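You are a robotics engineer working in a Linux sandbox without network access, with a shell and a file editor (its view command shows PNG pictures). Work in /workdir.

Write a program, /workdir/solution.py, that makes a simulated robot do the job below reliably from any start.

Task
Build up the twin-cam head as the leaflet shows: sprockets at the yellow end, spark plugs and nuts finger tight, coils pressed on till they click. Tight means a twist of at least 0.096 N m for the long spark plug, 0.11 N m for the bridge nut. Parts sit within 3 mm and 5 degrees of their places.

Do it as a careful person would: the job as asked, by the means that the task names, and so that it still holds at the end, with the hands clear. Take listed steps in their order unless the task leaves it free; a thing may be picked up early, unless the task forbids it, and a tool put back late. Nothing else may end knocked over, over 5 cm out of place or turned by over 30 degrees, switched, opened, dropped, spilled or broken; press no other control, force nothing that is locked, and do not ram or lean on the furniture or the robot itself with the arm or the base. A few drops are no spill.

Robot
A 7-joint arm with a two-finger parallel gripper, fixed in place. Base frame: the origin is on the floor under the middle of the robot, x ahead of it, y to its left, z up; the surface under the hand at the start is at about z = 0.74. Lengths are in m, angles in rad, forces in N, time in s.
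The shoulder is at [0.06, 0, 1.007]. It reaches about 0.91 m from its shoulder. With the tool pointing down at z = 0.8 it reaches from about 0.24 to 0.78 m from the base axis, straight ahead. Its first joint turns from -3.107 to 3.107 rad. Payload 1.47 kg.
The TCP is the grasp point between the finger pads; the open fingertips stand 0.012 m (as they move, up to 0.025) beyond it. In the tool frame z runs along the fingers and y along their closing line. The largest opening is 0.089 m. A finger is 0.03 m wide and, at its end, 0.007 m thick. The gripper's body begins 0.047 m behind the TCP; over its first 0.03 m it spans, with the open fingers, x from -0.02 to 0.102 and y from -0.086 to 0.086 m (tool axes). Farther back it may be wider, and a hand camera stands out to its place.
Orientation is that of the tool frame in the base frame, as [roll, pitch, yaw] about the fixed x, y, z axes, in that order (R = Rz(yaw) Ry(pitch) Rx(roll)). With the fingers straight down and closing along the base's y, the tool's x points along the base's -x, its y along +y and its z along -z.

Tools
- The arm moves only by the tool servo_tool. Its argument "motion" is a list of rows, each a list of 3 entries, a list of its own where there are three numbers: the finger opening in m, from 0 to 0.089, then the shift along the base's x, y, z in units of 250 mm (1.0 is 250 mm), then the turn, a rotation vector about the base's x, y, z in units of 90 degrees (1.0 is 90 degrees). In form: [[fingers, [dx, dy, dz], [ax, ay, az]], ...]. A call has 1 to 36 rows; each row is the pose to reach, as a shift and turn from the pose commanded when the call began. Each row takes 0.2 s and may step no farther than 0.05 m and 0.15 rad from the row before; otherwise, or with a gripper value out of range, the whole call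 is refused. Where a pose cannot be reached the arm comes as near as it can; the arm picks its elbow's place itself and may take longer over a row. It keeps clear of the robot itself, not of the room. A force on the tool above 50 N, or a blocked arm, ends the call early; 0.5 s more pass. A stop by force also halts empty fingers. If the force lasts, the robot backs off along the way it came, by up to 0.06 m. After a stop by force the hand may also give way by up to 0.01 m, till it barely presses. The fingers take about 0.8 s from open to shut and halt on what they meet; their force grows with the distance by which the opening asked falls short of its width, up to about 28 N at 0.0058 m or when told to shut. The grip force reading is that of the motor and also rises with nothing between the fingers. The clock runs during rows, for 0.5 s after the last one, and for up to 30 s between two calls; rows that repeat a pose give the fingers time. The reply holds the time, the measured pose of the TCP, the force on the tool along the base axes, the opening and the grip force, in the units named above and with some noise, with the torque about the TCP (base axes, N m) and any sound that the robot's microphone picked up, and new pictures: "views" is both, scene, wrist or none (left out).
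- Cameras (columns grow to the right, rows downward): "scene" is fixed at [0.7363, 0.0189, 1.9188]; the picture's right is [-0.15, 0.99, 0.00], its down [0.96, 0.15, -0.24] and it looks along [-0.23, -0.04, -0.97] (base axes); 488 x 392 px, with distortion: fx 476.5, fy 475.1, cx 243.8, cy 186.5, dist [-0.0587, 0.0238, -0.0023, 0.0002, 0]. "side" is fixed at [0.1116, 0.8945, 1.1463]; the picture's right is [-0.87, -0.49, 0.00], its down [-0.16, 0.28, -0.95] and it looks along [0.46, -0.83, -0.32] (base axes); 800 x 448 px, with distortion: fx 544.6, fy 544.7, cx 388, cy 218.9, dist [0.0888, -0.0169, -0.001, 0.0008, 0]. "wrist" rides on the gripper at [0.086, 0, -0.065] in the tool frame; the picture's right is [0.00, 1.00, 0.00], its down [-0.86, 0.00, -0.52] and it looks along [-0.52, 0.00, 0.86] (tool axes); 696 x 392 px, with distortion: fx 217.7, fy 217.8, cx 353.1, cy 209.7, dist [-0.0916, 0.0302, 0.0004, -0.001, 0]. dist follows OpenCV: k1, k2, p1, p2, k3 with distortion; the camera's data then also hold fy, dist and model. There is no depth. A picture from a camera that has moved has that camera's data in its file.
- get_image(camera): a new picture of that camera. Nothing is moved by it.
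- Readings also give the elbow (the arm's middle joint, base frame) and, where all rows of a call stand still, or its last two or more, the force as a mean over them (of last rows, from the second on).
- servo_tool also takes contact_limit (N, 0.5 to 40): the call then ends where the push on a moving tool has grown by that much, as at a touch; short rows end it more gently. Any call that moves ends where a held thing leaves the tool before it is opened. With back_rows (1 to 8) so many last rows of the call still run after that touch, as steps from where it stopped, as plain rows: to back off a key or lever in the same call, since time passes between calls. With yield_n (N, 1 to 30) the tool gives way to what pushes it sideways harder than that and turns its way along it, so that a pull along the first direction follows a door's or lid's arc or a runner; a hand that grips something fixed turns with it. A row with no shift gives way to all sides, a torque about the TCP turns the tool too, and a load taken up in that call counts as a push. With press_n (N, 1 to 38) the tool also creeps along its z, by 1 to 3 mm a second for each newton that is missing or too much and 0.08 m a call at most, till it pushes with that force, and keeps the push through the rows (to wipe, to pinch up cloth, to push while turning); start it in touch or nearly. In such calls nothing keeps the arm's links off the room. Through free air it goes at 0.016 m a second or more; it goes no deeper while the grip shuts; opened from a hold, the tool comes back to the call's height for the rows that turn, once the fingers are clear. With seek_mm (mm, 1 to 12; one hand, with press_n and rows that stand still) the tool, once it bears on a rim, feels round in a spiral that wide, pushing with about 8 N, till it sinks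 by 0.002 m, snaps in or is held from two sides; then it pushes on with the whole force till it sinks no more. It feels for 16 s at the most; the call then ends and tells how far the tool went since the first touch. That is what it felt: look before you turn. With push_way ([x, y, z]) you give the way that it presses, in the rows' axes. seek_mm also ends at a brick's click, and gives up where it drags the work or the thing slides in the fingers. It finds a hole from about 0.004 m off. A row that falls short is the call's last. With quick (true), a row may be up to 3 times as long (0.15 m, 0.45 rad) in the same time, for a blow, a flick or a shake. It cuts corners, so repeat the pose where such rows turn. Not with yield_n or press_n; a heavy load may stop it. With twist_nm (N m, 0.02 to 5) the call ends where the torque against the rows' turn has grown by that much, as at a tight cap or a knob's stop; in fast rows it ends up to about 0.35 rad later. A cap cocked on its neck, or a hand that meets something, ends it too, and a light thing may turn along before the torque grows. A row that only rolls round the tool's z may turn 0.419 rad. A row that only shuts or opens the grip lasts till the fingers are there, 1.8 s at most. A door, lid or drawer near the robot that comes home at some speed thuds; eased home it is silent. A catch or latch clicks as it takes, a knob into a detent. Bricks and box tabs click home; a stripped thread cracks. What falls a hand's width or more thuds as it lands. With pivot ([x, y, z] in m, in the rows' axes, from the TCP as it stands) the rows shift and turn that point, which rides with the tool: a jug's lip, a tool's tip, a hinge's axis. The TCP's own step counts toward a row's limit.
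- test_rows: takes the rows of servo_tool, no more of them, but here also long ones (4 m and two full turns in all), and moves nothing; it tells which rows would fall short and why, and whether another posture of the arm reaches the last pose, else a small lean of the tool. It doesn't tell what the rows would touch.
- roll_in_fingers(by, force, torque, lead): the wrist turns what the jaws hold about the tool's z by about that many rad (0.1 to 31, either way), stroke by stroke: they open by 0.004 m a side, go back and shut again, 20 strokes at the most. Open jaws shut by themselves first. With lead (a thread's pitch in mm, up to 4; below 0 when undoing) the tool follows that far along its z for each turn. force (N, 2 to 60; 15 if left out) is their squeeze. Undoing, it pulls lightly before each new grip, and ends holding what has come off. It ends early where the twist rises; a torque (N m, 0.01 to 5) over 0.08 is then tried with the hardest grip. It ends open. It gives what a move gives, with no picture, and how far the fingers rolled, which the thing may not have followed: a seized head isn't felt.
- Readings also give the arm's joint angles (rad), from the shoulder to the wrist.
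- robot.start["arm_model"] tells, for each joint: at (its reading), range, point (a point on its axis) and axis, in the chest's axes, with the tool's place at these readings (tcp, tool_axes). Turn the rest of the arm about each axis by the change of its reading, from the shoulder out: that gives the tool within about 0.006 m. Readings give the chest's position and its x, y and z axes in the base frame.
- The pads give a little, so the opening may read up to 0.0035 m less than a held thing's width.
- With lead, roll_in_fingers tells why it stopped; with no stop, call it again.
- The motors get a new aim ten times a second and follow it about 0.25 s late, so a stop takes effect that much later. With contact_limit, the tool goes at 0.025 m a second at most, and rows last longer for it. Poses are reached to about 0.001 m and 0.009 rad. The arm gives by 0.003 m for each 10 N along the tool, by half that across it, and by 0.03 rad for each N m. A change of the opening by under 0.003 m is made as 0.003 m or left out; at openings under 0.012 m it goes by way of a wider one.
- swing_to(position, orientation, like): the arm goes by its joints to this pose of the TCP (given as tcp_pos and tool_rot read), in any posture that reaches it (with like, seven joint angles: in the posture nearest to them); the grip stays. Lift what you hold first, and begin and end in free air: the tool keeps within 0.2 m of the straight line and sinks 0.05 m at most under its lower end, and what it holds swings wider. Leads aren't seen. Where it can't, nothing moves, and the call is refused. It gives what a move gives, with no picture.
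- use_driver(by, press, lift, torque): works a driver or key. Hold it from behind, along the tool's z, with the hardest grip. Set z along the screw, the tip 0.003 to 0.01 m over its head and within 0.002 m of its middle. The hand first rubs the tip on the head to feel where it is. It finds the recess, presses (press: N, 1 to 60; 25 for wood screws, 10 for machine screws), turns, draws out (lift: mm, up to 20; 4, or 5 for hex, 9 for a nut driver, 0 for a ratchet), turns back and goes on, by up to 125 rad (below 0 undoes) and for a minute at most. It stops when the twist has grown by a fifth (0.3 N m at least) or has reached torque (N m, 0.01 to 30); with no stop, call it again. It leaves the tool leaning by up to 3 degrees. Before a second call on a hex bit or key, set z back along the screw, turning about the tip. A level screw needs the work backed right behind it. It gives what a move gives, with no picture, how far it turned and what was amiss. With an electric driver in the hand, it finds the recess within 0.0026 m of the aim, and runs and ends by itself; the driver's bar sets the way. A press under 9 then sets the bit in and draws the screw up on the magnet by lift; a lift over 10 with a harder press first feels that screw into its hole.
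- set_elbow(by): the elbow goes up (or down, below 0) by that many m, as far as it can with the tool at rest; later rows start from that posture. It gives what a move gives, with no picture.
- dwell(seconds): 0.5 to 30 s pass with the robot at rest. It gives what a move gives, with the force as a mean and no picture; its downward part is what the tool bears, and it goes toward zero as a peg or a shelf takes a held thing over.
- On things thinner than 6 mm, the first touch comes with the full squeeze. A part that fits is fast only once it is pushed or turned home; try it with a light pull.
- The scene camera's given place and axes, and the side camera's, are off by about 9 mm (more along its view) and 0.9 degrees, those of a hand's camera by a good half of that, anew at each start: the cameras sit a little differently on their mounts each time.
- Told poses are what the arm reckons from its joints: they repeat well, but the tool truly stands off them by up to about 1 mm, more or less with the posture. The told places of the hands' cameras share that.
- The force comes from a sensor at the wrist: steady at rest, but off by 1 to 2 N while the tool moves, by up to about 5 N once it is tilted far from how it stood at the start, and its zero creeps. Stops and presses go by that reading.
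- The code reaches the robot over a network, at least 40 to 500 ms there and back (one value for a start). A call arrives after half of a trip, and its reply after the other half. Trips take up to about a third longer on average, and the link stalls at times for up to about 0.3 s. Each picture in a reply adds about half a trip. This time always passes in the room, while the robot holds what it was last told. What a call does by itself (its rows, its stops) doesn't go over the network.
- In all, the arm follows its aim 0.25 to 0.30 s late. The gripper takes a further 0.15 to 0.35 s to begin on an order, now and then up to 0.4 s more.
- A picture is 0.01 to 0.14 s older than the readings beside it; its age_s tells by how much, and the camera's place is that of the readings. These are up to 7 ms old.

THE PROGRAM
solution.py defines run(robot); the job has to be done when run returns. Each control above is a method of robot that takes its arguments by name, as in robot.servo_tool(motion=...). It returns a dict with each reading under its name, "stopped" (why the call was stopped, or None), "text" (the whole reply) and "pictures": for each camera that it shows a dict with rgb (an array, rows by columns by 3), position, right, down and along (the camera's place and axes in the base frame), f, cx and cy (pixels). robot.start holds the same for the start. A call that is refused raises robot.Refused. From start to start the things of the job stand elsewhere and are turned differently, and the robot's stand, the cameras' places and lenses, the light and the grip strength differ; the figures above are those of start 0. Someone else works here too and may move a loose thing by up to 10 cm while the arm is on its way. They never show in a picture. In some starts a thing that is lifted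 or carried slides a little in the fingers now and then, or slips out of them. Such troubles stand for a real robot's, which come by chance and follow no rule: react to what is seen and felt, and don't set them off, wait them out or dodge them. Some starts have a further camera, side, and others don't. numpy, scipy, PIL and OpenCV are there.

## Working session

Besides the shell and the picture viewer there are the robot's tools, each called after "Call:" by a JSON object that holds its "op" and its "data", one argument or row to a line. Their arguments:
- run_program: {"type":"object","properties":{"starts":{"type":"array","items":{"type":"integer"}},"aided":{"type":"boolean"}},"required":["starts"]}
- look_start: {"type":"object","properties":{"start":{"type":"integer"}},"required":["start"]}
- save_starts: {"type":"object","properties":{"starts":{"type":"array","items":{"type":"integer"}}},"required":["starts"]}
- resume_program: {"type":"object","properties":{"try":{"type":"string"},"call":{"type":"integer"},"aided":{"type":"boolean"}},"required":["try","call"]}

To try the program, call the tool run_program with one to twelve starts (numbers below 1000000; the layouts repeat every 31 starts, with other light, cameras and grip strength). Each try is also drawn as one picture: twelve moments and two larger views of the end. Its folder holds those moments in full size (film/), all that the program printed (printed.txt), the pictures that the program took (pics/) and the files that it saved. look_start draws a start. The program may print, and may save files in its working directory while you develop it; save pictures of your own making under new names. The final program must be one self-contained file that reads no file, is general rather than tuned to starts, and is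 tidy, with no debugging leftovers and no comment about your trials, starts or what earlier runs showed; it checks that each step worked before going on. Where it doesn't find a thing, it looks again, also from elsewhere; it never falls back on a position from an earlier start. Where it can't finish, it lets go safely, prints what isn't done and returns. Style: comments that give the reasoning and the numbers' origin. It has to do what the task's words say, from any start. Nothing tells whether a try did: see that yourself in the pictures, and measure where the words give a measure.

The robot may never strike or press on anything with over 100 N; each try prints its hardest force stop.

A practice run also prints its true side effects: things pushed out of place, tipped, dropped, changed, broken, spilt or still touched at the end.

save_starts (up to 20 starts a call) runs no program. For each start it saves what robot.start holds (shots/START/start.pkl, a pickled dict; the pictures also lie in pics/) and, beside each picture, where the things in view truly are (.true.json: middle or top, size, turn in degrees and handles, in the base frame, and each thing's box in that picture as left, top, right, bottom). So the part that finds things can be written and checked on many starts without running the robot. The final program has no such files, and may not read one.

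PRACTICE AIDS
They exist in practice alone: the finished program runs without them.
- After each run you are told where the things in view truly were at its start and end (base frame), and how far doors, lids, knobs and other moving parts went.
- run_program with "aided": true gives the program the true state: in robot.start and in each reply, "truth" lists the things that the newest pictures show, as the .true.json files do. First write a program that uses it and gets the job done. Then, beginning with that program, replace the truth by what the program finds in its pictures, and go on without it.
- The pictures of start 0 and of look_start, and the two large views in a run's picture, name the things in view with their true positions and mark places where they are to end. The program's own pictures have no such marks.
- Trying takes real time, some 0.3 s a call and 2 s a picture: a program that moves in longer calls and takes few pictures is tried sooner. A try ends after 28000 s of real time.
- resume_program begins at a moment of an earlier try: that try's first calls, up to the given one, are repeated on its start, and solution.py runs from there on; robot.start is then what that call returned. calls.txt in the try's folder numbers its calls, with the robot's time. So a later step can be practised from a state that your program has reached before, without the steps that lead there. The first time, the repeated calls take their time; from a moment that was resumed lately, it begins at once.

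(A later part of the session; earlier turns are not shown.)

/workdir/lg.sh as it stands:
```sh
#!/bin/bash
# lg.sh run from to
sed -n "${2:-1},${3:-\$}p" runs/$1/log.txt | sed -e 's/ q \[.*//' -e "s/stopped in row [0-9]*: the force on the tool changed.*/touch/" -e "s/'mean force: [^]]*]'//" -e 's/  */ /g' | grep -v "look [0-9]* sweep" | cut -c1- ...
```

Call:
{"op": "run_program", "data": {
  "starts": [81,82,93,94,95,96,97,98],
  "aided": true
}}

```text
start 81: the program ran to its end; ended at 2207 s after 962 calls; force stops 0; side effects: none; picture: runs/036_start81/film.png
truly, at the start (base frame, m): bucket tappet middle [0.701, 0.064, 0.753], turned -159.0 degrees; bucket tappet middle [0.861, 0.281, 0.753], turned 140.0 degrees; bucket tappet middle [0.443, 0.282, 0.753], turned 70.0 degrees; bucket tappet middle [0.534, 0.441, 0.753], turned 152.0 degrees; bucket tappet middle [0.739, 0.139, 0.753], turned 102.0 degrees; bucket tappet middle [0.825, 0.19, 0.753], turned 47.0 degrees; bucket tappet middle [0.542, 0.341, 0.753], turned 5.0 degrees; bucket tappet middle [0.691, -0.044, 0.753], turned 104.0 degrees; inlet camshaft middle [0.585, -0.392, 0.783], turned -96.0 degrees; exhaust camshaft middle [0.675, -0.393, 0.783], turned -96.0 degrees; cam bridge middle [0.442, -0.081, 0.752], turned 6.0 degrees; cam bridge middle [0.471, 0.177, 0.752], turned 62.0 degrees; long spark plug middle [0.473, -0.266, 0.788], turned -96.0 degrees; long spark plug middle [0.466, -0.326, 0.788], turned -96.0 degrees; pencil coil middle [0.495, -0.433, 0.762], turned -49.0 degrees; pencil coil middle [0.501, -0.504, 0.761], turned -6.0 degrees
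truly, at the end (base frame, m): bucket tappet middle [0.525, -0.028, 0.819], turned 154.0 degrees; bucket tappet middle [0.525, -0.109, 0.819], turned -8.0 degrees; bucket tappet middle [0.615, -0.072, 0.819], turned 34.0 degrees; bucket tappet middle [0.525, 0.008, 0.819], turned 31.0 degrees; bucket tappet middle [0.615, -0.028, 0.819], turned 100.0 degrees; bucket tappet middle [0.615, 0.008, 0.819], turned 89.0 degrees; bucket tappet middle [0.525, -0.072, 0.819], turned -24.0 degrees; inlet camshaft middle [0.525, -0.068, 0.847], turned -90.0 degrees; exhaust camshaft middle [0.615, -0.06, 0.847], turned -90.0 degrees; cam bridge middle [0.57, -0.142, 0.86], turned 90.0 degrees; cam bridge middle [0.57, 0.042, 0.86], turned 90.0 degrees; long spark plug middle [0.57, -0.01, 0.848], turned -61.0 degrees; long spark plug middle [0.57, -0.09, 0.848], turned -60.0 degrees; pencil coil middle [0.563, -0.09, 0.894], turned -90.0 degrees; pencil coil middle [0.563, -0.01, 0.894], turned -90.0 degrees; bridge nut middle [0.639, -0.142, 0.876], turned 49.0 degrees
tappet: the tappet is not where it was expected
tappet: it slipped out of the fingers
The head is built up.

start 82: the program ran to its end; ended at 2477 s after 938 calls; force stops 0; side effects: none; picture: runs/036_start82/film.png
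truly, at the start (base frame, m): bucket tappet middle [0.636, 0.357, 0.753], turned 149.0 degrees; bucket tappet middle [0.667, -0.065, 0.753], turned 145.0 degrees; bucket tappet middle [0.333, 0.134, 0.753], turned -157.0 degrees; bucket tappet middle [0.493, 0.178, 0.753], turned -169.0 degrees; bucket tappet middle [0.338, 0.248, 0.753], turned 0.0 degrees; bucket tappet middle [0.672, 0.056, 0.753], turned -15.0 degrees; bucket tappet middle [0.343, -0.115, 0.753], turned -55.0 degrees; bucket tappet middle [0.536, 0.065, 0.753], turned 159.0 degrees; inlet camshaft middle [0.536, -0.431, 0.783], turned -93.0 degrees; exhaust camshaft middle [0.71, -0.452, 0.768], turned 140.0 degrees; cam bridge middle [0.394, 0.077, 0.752], turned -82.0 degrees; cam bridge middle [0.441, 0.423, 0.752], turned -65.0 degrees; long spark plug middle [0.417, -0.311, 0.788], turned -93.0 degrees; long spark plug middle [0.414, -0.371, 0.788], turned -93.0 degrees; pencil coil middle [0.362, -0.505, 0.761], turned -149.0 degrees; pencil coil middle [0.46, -0.567, 0.754], turned 62.0 degrees
truly, at the end (base frame, m): bucket tappet middle [0.565, -0.158, 0.819], turned 45.0 degrees; bucket tappet middle [0.565, -0.078, 0.819], turned 100.0 degrees; bucket tappet middle [0.565, -0.042, 0.819], turned -112.0 degrees; bucket tappet middle [0.475, -0.042, 0.819], turned 101.0 degrees; bucket tappet middle [0.475, -0.158, 0.819], turned -150.0 degrees; bucket tappet middle [0.565, -0.122, 0.819], turned -90.0 degrees; bucket tappet middle [0.475, -0.078, 0.819], turned -57.0 degrees; bucket tappet middle [0.475, -0.122, 0.819], turned 84.0 degrees; inlet camshaft middle [0.475, -0.119, 0.847], turned -90.0 degrees; exhaust camshaft middle [0.565, -0.11, 0.847], turned -90.0 degrees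; cam bridge middle [0.519, -0.008, 0.86], turned -90.0 degrees; cam bridge middle [0.519, -0.193, 0.86], turned -90.0 degrees; long spark plug middle [0.52, -0.06, 0.848], turned -42.0 degrees; long spark plug middle [0.52, -0.14, 0.848], turned -58.0 degrees; pencil coil middle [0.514, -0.06, 0.894], turned -90.0 degrees; pencil coil middle [0.514, -0.14, 0.894], turned -90.0 degrees
tappet: the tappet has been moved
tappet: the tappet is not where it was expected
nut: the nut is not where it was expected
The head is built up.

start 93: the program ran to its end; ended at 2401 s after 959 calls; force stops 0; side effects: none; picture: runs/036_start93/film.png
truly, at the start (base frame, m): bucket tappet middle [0.533, 0.255, 0.753], turned 155.0 degrees; bucket tappet middle [0.596, 0.421, 0.753], turned -119.0 degrees; bucket tappet middle [0.74, 0.245, 0.753], turned -10.0 degrees; bucket tappet middle [0.521, 0.437, 0.753], turned -101.0 degrees; bucket tappet middle [0.749, 0.332, 0.753], turned 41.0 degrees; bucket tappet middle [0.398, -0.013, 0.753], turned -34.0 degrees; bucket tappet middle [0.724, 0.45, 0.753], turned 107.0 degrees; bucket tappet middle [0.696, -0.037, 0.753], turned 117.0 degrees; inlet camshaft middle [0.614, -0.33, 0.783], turned -90.0 degrees; exhaust camshaft middle [0.704, -0.321, 0.783], turned -90.0 degrees; cam bridge middle [0.437, 0.123, 0.752], turned -106.0 degrees; cam bridge middle [0.476, 0.196, 0.752], turned 80.0 degrees; long spark plug middle [0.461, -0.213, 0.788], turned -101.0 degrees; long spark plug middle [0.45, -0.272, 0.788], turned -101.0 degrees; pencil coil middle [0.362, -0.318, 0.76], turned -170.0 degrees; pencil coil middle [0.418, -0.45, 0.762], turned -63.0 degrees
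truly, at the end (base frame, m): bucket tappet middle [0.525, -0.072, 0.819], turned 126.0 degrees; bucket tappet middle [0.615, -0.073, 0.819], turned -165.0 degrees; bucket tappet middle [0.615, 0.008, 0.819], turned 39.0 degrees; bucket tappet middle [0.525, 0.008, 0.819], turned 124.0 degrees; bucket tappet middle [0.525, -0.108, 0.819], turned 86.0 degrees; bucket tappet middle [0.525, -0.028, 0.819], turned -34.0 degrees; bucket tappet middle [0.615, -0.108, 0.819], turned -3.0 degrees; bucket tappet middle [0.615, -0.028, 0.819], turned 116.0 degrees; inlet camshaft middle [0.525, -0.069, 0.847], turned -90.0 degrees; exhaust camshaft middle [0.615, -0.06, 0.847], turned -90.0 degrees; cam bridge middle [0.569, 0.041, 0.86], turned -90.0 degrees; cam bridge middle [0.57, -0.142, 0.86], turned 90.0 degrees; long spark plug middle [0.57, -0.01, 0.848], turned -66.0 degrees; long spark plug middle [0.57, -0.09, 0.848], turned -81.0 degrees; pencil coil middle [0.563, -0.09, 0.894], turned -91.0 degrees; pencil coil middle [0.564, -0.01, 0.894], turned -90.0 degrees
tappet: it slipped out of the fingers
coil: it slipped out of the fingers
The head is built up.

start 94: the program ran to its end; ended at 4212 s after 1625 calls; force stops 0; side effects: wj plug stand on the floor; wj coil on the floor; wj coil on the floor; picture: runs/036_start94/film.png
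truly, at the start (base frame, m): bucket tappet middle [0.371, 0.338, 0.753], turned -77.0 degrees; bucket tappet middle [0.709, 0.154, 0.753], turned -45.0 degrees; bucket tappet middle [0.698, 0.011, 0.753], turned -105.0 degrees; bucket tappet middle [0.467, 0.156, 0.753], turned -4.0 degrees; bucket tappet middle [0.329, 0.176, 0.753], turned -127.0 degrees; bucket tappet middle [0.717, 0.424, 0.753], turned 92.0 degrees; bucket tappet middle [0.347, 0.425, 0.753], turned -121.0 degrees; bucket tappet middle [0.633, 0.48, 0.753], turned 103.0 degrees; inlet camshaft middle [0.503, -0.357, 0.783], turned -89.0 degrees; exhaust camshaft middle [0.676, -0.405, 0.768], turned 140.0 degrees; cam bridge middle [0.388, 0.045, 0.752], turned -168.0 degrees; cam bridge middle [0.434, 0.265, 0.752], turned -83.0 degrees; long spark plug middle [0.376, -0.191, 0.788], turned -86.0 degrees; long spark plug middle [0.379, -0.251, 0.788], turned -86.0 degrees; pencil coil middle [0.377, -0.318, 0.799], turned -86.0 degrees; pencil coil middle [0.325, -0.395, 0.754], turned 58.0 degrees
truly, at the end (base frame, m): bucket tappet middle [0.475, 0.057, 0.819], turned 163.0 degrees; bucket tappet middle [0.565, -0.022, 0.819], turned -76.0 degrees; bucket tappet middle [0.565, 0.022, 0.819], turned -149.0 degrees; bucket tappet middle [0.475, 0.022, 0.819], turned -111.0 degrees; bucket tappet middle [0.475, -0.022, 0.819], turned -157.0 degrees; bucket tappet middle [0.475, -0.058, 0.819], turned 123.0 degrees; bucket tappet middle [0.565, 0.058, 0.819], turned -105.0 degrees; bucket tappet middle [0.565, -0.058, 0.819], turned -66.0 degrees; inlet camshaft middle [0.475, -0.018, 0.847], turned -90.0 degrees; exhaust camshaft middle [0.565, -0.009, 0.847], turned -90.0 degrees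; cam bridge middle [0.521, -0.093, 0.86], turned -90.0 degrees; cam bridge middle [0.519, 0.092, 0.86], turned -90.0 degrees; long spark plug middle [0.52, 0.04, 0.848], turned -49.0 degrees; long spark plug middle [0.52, -0.04, 0.848], turned -38.0 degrees; pencil coil middle [-0.326, -0.826, 0.014], turned 142.0 degrees; pencil coil middle [0.088, -0.843, 0.014], turned 110.0 degrees
tappet: the tappet is not where it was expected
tappet: it slipped out of the fingers
coil: the coil is not where it was expected
coil: the coil is not where it was expected
coil: it slipped out of the fingers
coil: the coil is not where it was expected
no coil is to be seen
Not done: coil, coil, levelling the cam lobes

start 95: the program ran to its end; ended at 2409 s after 910 calls; force stops 0; side effects: none; picture: runs/036_start95/film.png
truly, at the start (base frame, m): bucket tappet middle [0.714, 0.366, 0.753], turned 33.0 degrees; bucket tappet middle [0.541, 0.501, 0.753], turned -22.0 degrees; bucket tappet middle [0.691, 0.082, 0.753], turned -155.0 degrees; bucket tappet middle [0.669, 0.438, 0.753], turned -163.0 degrees; bucket tappet middle [0.699, 0.499, 0.753], turned 127.0 degrees; bucket tappet middle [0.425, 0.249, 0.753], turned -115.0 degrees; bucket tappet middle [0.684, 0.288, 0.753], turned 5.0 degrees; bucket tappet middle [0.513, 0.371, 0.753], turned 71.0 degrees; inlet camshaft middle [0.52, -0.263, 0.783], turned -90.0 degrees; exhaust camshaft middle [0.61, -0.255, 0.783], turned -90.0 degrees; cam bridge middle [0.361, 0.504, 0.752], turned -22.0 degrees; cam bridge middle [0.422, 0.205, 0.752], turned 90.0 degrees; long spark plug middle [0.395, -0.15, 0.788], turned -90.0 degrees; long spark plug middle [0.395, -0.21, 0.788], turned -90.0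 degrees; pencil coil middle [0.315, -0.255, 0.754], turned -124.0 degrees; pencil coil middle [0.316, -0.318, 0.754], turned 151.0 degrees
truly, at the end (base frame, m): bucket tappet middle [0.565, 0.108, 0.819], turned 83.0 degrees; bucket tappet middle [0.565, 0.028, 0.819], turned -82.0 degrees; bucket tappet middle [0.475, 0.108, 0.819], turned -97.0 degrees; bucket tappet middle [0.475, -0.009, 0.819], turned -93.0 degrees; bucket tappet middle [0.565, -0.008, 0.819], turned 8.0 degrees; bucket tappet middle [0.475, 0.072, 0.819], turned -162.0 degrees; bucket tappet middle [0.565, 0.072, 0.819], turned -12.0 degrees; bucket tappet middle [0.475, 0.028, 0.819], turned 56.0 degrees; inlet camshaft middle [0.475, 0.031, 0.847], turned -90.0 degrees; exhaust camshaft middle [0.565, 0.04, 0.847], turned -90.0 degrees; cam bridge middle [0.52, -0.043, 0.86], turned -90.0 degrees; cam bridge middle [0.52, 0.141, 0.86], turned 90.0 degrees; long spark plug middle [0.52, 0.09, 0.848], turned -38.0 degrees; long spark plug middle [0.52, 0.01, 0.848], turned -53.0 degrees; pencil coil middle [0.514, 0.09, 0.894], turned -90.0 degrees; pencil coil middle [0.514, 0.01, 0.894], turned -90.0 degrees
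The head is built up.

start 96: the program ran to its end; ended at 2273 s after 950 calls; force stops 0; side effects: none; picture: runs/036_start96/film.png
truly, at the start (base frame, m): bucket tappet middle [0.805, 0.213, 0.753], turned 105.0 degrees; bucket tappet middle [0.821, 0.305, 0.753], turned -92.0 degrees; bucket tappet middle [0.421, 0.377, 0.753], turned -52.0 degrees; bucket tappet middle [0.493, 0.176, 0.753], turned -153.0 degrees; bucket tappet middle [0.706, 0.141, 0.753], turned -16.0 degrees; bucket tappet middle [0.848, 0.37, 0.753], turned 23.0 degrees; bucket tappet middle [0.41, -0.101, 0.753], turned 92.0 degrees; bucket tappet middle [0.681, 0.465, 0.753], turned -11.0 degrees; inlet camshaft middle [0.58, -0.314, 0.783], turned -112.0 degrees; exhaust camshaft middle [0.666, -0.34, 0.783], turned -112.0 degrees; cam bridge middle [0.517, 0.475, 0.752], turned -27.0 degrees; cam bridge middle [0.393, 0.085, 0.752], turned 26.0 degrees; long spark plug middle [0.445, -0.2, 0.788], turned -90.0 degrees; long spark plug middle [0.445, -0.26, 0.788], turned -90.0 degrees; pencil coil middle [0.347, -0.304, 0.753], turned -153.0 degrees; pencil coil middle [0.416, -0.448, 0.754], turned 120.0 degrees
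truly, at the end (base frame, m): bucket tappet middle [0.525, 0.058, 0.819], turned 20.0 degrees; bucket tappet middle [0.615, 0.058, 0.819], turned -44.0 degrees; bucket tappet middle [0.615, -0.022, 0.819], turned -98.0 degrees; bucket tappet middle [0.525, -0.022, 0.819], turned -179.0 degrees; bucket tappet middle [0.615, 0.022, 0.819], turned -33.0 degrees; bucket tappet middle [0.525, -0.058, 0.819], turned 10.0 degrees; bucket tappet middle [0.525, 0.022, 0.819], turned 122.0 degrees; bucket tappet middle [0.615, -0.058, 0.819], turned -118.0 degrees; inlet camshaft middle [0.525, -0.019, 0.847], turned -90.0 degrees; exhaust camshaft middle [0.615, -0.01, 0.847], turned -90.0 degrees; cam bridge middle [0.57, -0.092, 0.86], turned -90.0 degrees; cam bridge middle [0.57, 0.092, 0.86], turned 90.0 degrees; long spark plug middle [0.57, 0.04, 0.848], turned -54.0 degrees; long spark plug middle [0.57, -0.04, 0.848], turned -54.0 degrees; pencil coil middle [0.564, 0.04, 0.894], turned -90.0 degrees; pencil coil middle [0.563, -0.04, 0.894], turned -90.0 degrees
tappet: the tappet is not where it was expected
The head is built up.

start 97: the program ran to its end; ended at 2606 s after 1150 calls; force stops 0; side effects: none; picture: runs/036_start97/film.png
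truly, at the start (base frame, m): bucket tappet middle [0.564, 0.4, 0.753], turned -121.0 degrees; bucket tappet middle [0.659, 0.561, 0.753], turned -10.0 degrees; bucket tappet middle [0.446, 0.311, 0.753], turned -122.0 degrees; bucket tappet middle [0.741, 0.065, 0.753], turned 95.0 degrees; bucket tappet middle [0.449, 0.486, 0.753], turned 126.0 degrees; bucket tappet middle [0.772, 0.005, 0.753], turned -152.0 degrees; bucket tappet middle [0.455, 0.134, 0.753], turned -122.0 degrees; bucket tappet middle [0.443, 0.048, 0.753], turned 158.0 degrees; inlet camshaft middle [0.658, -0.231, 0.783], turned -83.0 degrees; exhaust camshaft middle [0.746, -0.211, 0.783], turned -83.0 degrees; cam bridge middle [0.501, 0.256, 0.752], turned 174.0 degrees; cam bridge middle [0.545, 0.57, 0.752], turned 60.0 degrees; long spark plug middle [0.503, -0.14, 0.788], turned -89.0 degrees; long spark plug middle [0.504, -0.2, 0.788], turned -89.0 degrees; pencil coil middle [0.439, -0.24, 0.754], turned 99.0 degrees; pencil coil middle [0.497, -0.379, 0.76], turned -92.0 degrees
truly, at the end (base frame, m): bucket tappet middle [0.665, 0.028, 0.819], turned -166.0 degrees; bucket tappet middle [0.665, -0.008, 0.819], turned -131.0 degrees; bucket tappet middle [0.575, 0.028, 0.819], turned -168.0 degrees; bucket tappet middle [0.575, 0.108, 0.819], turned 6.0 degrees; bucket tappet middle [0.575, -0.008, 0.819], turned -170.0 degrees; bucket tappet middle [0.665, 0.072, 0.819], turned -140.0 degrees; bucket tappet middle [0.575, 0.072, 0.819], turned 156.0 degrees; inlet camshaft middle [0.575, 0.032, 0.847], turned -90.0 degrees; exhaust camshaft middle [0.665, 0.04, 0.847], turned -90.0 degrees; cam bridge middle [0.621, 0.142, 0.86], turned 90.0 degrees; cam bridge middle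 [0.621, -0.042, 0.86], turned 90.0 degrees; long spark plug middle [0.62, 0.09, 0.848], turned -57.0 degrees; long spark plug middle [0.62, 0.01, 0.848], turned -53.0 degrees; pencil coil middle [0.614, 0.09, 0.894], turned -90.0 degrees; pencil coil middle [0.613, 0.01, 0.894], turned -90.0 degrees; bridge nut middle [0.551, 0.142, 0.876], turned -84.0 degrees
spark plug: it slipped out of the fingers
tappet: the tappet is not where it was expected
tappet: it slipped out of the fingers
tappet: the fingers touched something beside the tappet
nut: the nut is not where it was expected
The head is built up.

start 98: the program ran to its end; ended at 2637 s after 953 calls; force stops 0; side effects: none; picture: runs/036_start98/film.png
truly, at the start (base frame, m): bucket tappet middle [0.701, 0.444, 0.753], turned -107.0 degrees; bucket tappet middle [0.376, 0.378, 0.753], turned 180.0 degrees; bucket tappet middle [0.641, 0.06, 0.753], turned 120.0 degrees; bucket tappet middle [0.636, -0.025, 0.753], turned -102.0 degrees; bucket tappet middle [0.505, 0.276, 0.753], turned 164.0 degrees; bucket tappet middle [0.401, -0.056, 0.753], turned 156.0 degrees; bucket tappet middle [0.534, 0.494, 0.753], turned 103.0 degrees; bucket tappet middle [0.703, 0.299, 0.753], turned 154.0 degrees; inlet camshaft middle [0.511, -0.363, 0.783], turned -90.0 degrees; exhaust camshaft middle [0.698, -0.411, 0.768], turned 145.0 degrees; cam bridge middle [0.412, 0.526, 0.752], turned 113.0 degrees; cam bridge middle [0.378, 0.216, 0.752], turned -122.0 degrees; long spark plug middle [0.399, -0.163, 0.788], turned -84.0 degrees; long spark plug middle [0.405, -0.223, 0.788], turned -84.0 degrees; pencil coil middle [0.312, -0.298, 0.754], turned -76.0 degrees; pencil coil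 middle [0.294, -0.428, 0.753], turned 157.0 degrees
truly, at the end (base frame, m): bucket tappet middle [0.565, -0.058, 0.819], turned 141.0 degrees; bucket tappet middle [0.475, 0.057, 0.819], turned 59.0 degrees; bucket tappet middle [0.475, 0.022, 0.819], turned 119.0 degrees; bucket tappet middle [0.565, 0.022, 0.819], turned -35.0 degrees; bucket tappet middle [0.475, -0.022, 0.819], turned 164.0 degrees; bucket tappet middle [0.475, -0.058, 0.819], turned -104.0 degrees; bucket tappet middle [0.565, 0.057, 0.819], turned 132.0 degrees; bucket tappet middle [0.565, -0.022, 0.819], turned 125.0 degrees; inlet camshaft middle [0.475, -0.018, 0.847], turned -90.0 degrees; exhaust camshaft middle [0.565, -0.01, 0.847], turned -90.0 degrees; cam bridge middle [0.521, -0.093, 0.86], turned 90.0 degrees; cam bridge middle [0.519, 0.092, 0.86], turned -90.0 degrees; long spark plug middle [0.52, 0.04, 0.848], turned -47.0 degrees; long spark plug middle [0.52, -0.04, 0.848], turned -46.0 degrees; pencil coil middle [0.513, 0.04, 0.894], turned -90.0 degrees; pencil coil middle [0.513, -0.04, 0.894], turned -90.0 degrees
tappet: the tappet is not where it was expected
The head is built up.
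```

```bash
cd /workdir; n=$(grep -n ">> fill 18" runs/036_start94/log.txt | head -1 | cut -d: -f1); grep "^    [rc]" runs/036_start94/log.txt; ./lg.sh 036_start94 $((n)) $((n+400)) | grep -v "look \|free_hand" | cut -c1-150 | head -70
```

```text
    cradle [ 0.5455 -0.337   0.74  ] 92
    rack [ 0.3815 -0.287   0.74  ] -87
    coil [ 0.3188 -0.3918  0.7544] -123
    coil [ 0.3449 -0.3496  0.7551] 59
>> fill 18 coil 2108
 fit 300 locate coil [165, 166, 167] [ 0.3437 -0.3482 0.7551] d [-1.2 1.4 0. ] [-0.2 0. 1.2] share 0.56
>> examine COIL [ 0.3449 -0.3496 0.7551] z[0.51 0.86 0.04] x[ 0.17 -0.05 -0.98] 2135
 stop move 2140 [0.2752, -0.3521, 0.8585] F [-0.1, 0.1, -0.3] g 0.0884 None ['heard: thud, thud, thud, thud']
 stop stay 2141 [0.2751, -0.3518, 0.8584] F [-0.1, 0.0, -0.2] g 0.0884 None [, 'heard: thud']
 fit 306 examine coil [165, 166, 167, 168, 169] [ 0.3181 -0.3897 0.7573] d [ 4.2 -5.1 1.4] [ 0.9 -0.7 10.3] share 0.43
!! TROUBLE examine the coil is not where it was expected 2151
>> search coil COIL [ 0.3449 -0.3496 0.7551] z[0.51 0.86 0.04] x[ 0.17 -0.05 -0.98] 2151
>> examine STANDING_COIL [ 0.3156 -0.3618 0.799 ] z[0. 0. 1.] x[1. 0. 0.] 2165
 fit 310 examine coil [171, 172, 173, 174] [ 0.301 -0.3899 0.7685] d [ -1.1 0.8 -10.3] [-5. 1.7 -1.2] share 0.51
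 fit 314 examine coil [171, 172, 173, 174] [ 0.3026 -0.3923 0.7531] d [ 0.5 -1.6 -2.8] [-1.9 0.8 2. ] share 0.92
 found F_COIL [ 0.3026 -0.3923 0.7531] z[-0.36 -0.93 0.04] x[ 0.92 -0.35 0.17] 0.92
 fit 316 locate coil [175, 176, 177] [ 0.3115 -0.3946 0.7439] d [ -7.2 -2.8 -10.5] [11.2 -7.2 -0.5] share 0.17
>> examine COIL [ 0.3188 -0.3918 0.7544] z[-0.54 -0.84 0.01] x[ 0.83 -0.53 0.17] 2198
 fit 319 examine coil [175, 176, 177, 178, 179] [ 0.3025 -0.3924 0.7534] d [-7.3 -0.6 -2.6] [ -3.2 0.3 -16. ] share 0.89
!! TROUBLE examine the coil is not where it was expected 2219
>> search coil COIL [ 0.3188 -0.3918 0.7544] z[-0.54 -0.84 0.01] x[ 0.83 -0.53 0.17] 2219
>> examine COIL [ 0.3078 -0.3939 0.756 ] z[-0.09 -1. 0. ] x[0. 0. 1.] 2229
 fit 322 examine coil [181, 182, 183, 184] [ 0.3023 -0.3924 0.7532] d [ -6.5 0.1 -29.1] [ 8.3 -4.1 -15.8] share 0.88
 fit 323 examine coil [181, 182, 183, 184] [ 0.3027 -0.3914 0.7546] d [ -6.1 1.1 -26. ] [ 3.2 -1.1 -15.5] share 0.44
 fit 324 examine coil [181, 182, 183, 184] [ 0.3024 -0.3924 0.7531] d [-6.5 0.1 -2.8] [ -2.9 0.2 -16. ] share 0.87
!! TROUBLE examine the coil is not where it was expected 2246
>> examine COIL [ 0.3198 -0.3479 0.756 ] z[0.37 0.93 0. ] x[-0. -0. 1.] 2252
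 fit 326 examine coil [185, 186, 187, 188] [ 0.3203 -0.3461 0.7557] d [ 1. 1.8 -17.8] [ 5.4 -2.1 0.4] share 0.58
 fit 328 examine coil [185, 186, 187, 188] [ 0.32 -0.3471 0.7515] d [-0.4 -0.7 -4.5] [-3.3 1.3 -0. ] share 0.67
 fit 329 examine coil [185, 186, 187, 188] [ 0.3051 -0.3929 0.7528] d [-10.2 -0.5 -3.1] [ 2. 0.4 -24.6] share 0.41
 found F_COIL [ 0.32 -0.3471 0.7515] z[ 0.36 0.93 -0.06] x[-0.02 -0.06 -1. ] 0.67
>> examine F_COIL [ 0.32 -0.3471 0.7515] z[ 0.36 0.93 -0.06] x[-0.02 -0.06 -1. ] 2288
 fit 332 examine coil [189, 190, 191, 192] [ 0.3198 -0.3468 0.7515] d [ -0.1 0.3 -21.9] [ 0.6 -0.2 -0. ] share 0.68
 fit 334 examine coil [189, 190, 191, 192] [ 0.3005 -0.3795 0.7904] d [-2.5 -1.3 -8.6] [ 0. -9.4 -0.6] share 0.41
 fit 335 examine coil [189, 190, 191, 192] [ 0.3198 -0.3469 0.751 ] d [ 0.3 0.2 -4.9] [-2.8 1.1 0.9] share 0.68
 fit 336 examine coil [189, 190, 191, 192] [ 0.3198 -0.347 0.751 ] d [-0.2 0.2 -0.5] [ 0.3 -0.1 -0.1] share 0.68
 found F_COIL [ 0.3198 -0.347 0.751 ] z[ 0.36 0.93 -0.05] x[-0.02 -0.05 -1. ] 0.68
>> take F_COIL [ 0.3198 -0.347 0.751 ] z[ 0.36 0.93 -0.05] x[-0.02 -0.05 -1. ] hand[-0.24 -0.61 -0.75] twist 50 mounts True 2306
 fit 337 take coil [193] [ 0.3201 -0.3458 0.7544] d [0.3 1.2 3.4] [-0.7 0.3 0.2] share 0.81
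 fit 338 take coil [189, 190, 191, 192, 193] [ 0.3199 -0.3467 0.7512] d [0.1 0.3 0.2] [ 0.5 -0.2 -0.1] share 0.68
 shut [ 0.3181 -0.3506 0.7719] gap 0.0218 F [-0.1, 0.0, 0.1] T [0.0, 0.08, -0.01] []
 grip [194] kept 0.82 best 0.92 gap 0.0218 
 stop move 2341 [0.5345, 0.025, 0.9413] F [0.7, -0.2, -0.1] g 0.0 stopped in row 22: the held thing left the tool; the commanded pose is now the measu
!! TROUBLE insert it slipped out of the fingers 2341
 stop stay 2342 [0.5345, 0.0247, 0.9416] F [0.7, -0.2, 0.0] g 0.0081 None [, 'heard: thud, thud, thud, thud']
>> search coil F_COIL [0.52 0.0397 0.946 ] z[ 0. -0. 1.] x[-0.7 0.71 0. ] 2342
 stop stay 2344 [0.5345, 0.0247, 0.9416] F [0.8, -0.1, 0.0] g 0.0888 None [, 'heard: thud']
>> examine F_COIL [0.52 0.0397 0.936 ] z[ 0. -0. 1.] x[-0.7 0.71 0. ] 2351
!! TROUBLE examine the coil is not where it was expected 2368
 fit 363 look_over head [199] [ 0.5194 -0.0005 0.8199] d [ 0.1 0. -0.1] [ 0. 0. -0.1] share 0.85
>> examine F_COIL [ 0.3913 -0.1754 0.773 ] z[-1. 0. 0.] x[ 0. -0. 1.] 2378
!! TROUBLE examine the coil is not where it was expected 2390
>> examine F_COIL [0.3584 0.1125 0.7485] z[0.98 0.18 0. ] x[-0. 0. 1.] 2400
!! TROUBLE examine the coil is not where it was expected 2415
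>> examine F_COIL [0.4029 0.1252 0.7485] z[0.93 0.37 0. ] x[-0. 0. 1.] 2419
!! TROUBLE examine the coil is not where it was expected 2439
>> examine STANDING_COIL [0.3256 0.2132 0.823 ] z[0. 0. 1.] x[1. 0. 0.] 2490
!! TROUBLE examine the coil is not where it was expected 2516
>> examine STANDING_COIL [ 0.3136 -0.1298 0.799 ] z[0. 0. 1.] x[1. 0. 0.] 2528
!! TROUBLE examine the coil is not where it was expected 2549
>> examine STANDING_COIL [0.3361 0.0127 0.811 ] z[0. 0. 1.] x[1. 0. 0.] 2561
!! TROUBLE examine the coil is not where it was expected 2580
>> examine STANDING_COIL [ 0.9166 -0.3018 0.823 ] z[0. 0. 1.] x[1. 0. 0.] 2590
!! TROUBLE examine the coil is not where it was expected 2610
 fit 409 look_over head [238] [ 0.5193 -0.0005 0.8199] d [-0. -0. -0.1] [ 0. 0. -0.1] share 0.82
>> examine F_COIL [ 0.3921 -0.1846 0.7729] z[0.87 0.49 0. ] x[-0. -0. 1.] 2625
!! TROUBLE examine the coil is not where it was expected 2637
>> examine F_COIL [ 0.547 -0.0518 0.8486] z[0.45 0.89 0. ] x[-0. -0. 1.] 2643
!! TROUBLE examine the coil is not where it was expected 2658
>> examine STANDING_COIL [0.2735 0.2691 0.799 ] z[0. 0. 1.] x[1. 0. 0.] 2709
!! TROUBLE examine the coil is not where it was expected 2726
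>> examine STANDING_COIL [ 0.2735 -0.2749 0.799 ] z[0. 0. 1.] x[1. 0. 0.] 2738
!! TROUBLE examine the coil is not where it was expected 2759
>> examine STANDING_COIL [ 0.5465 -0.2574 0.799 ] z[0. 0. 1.] x[1. 0. 0.] 2770
```

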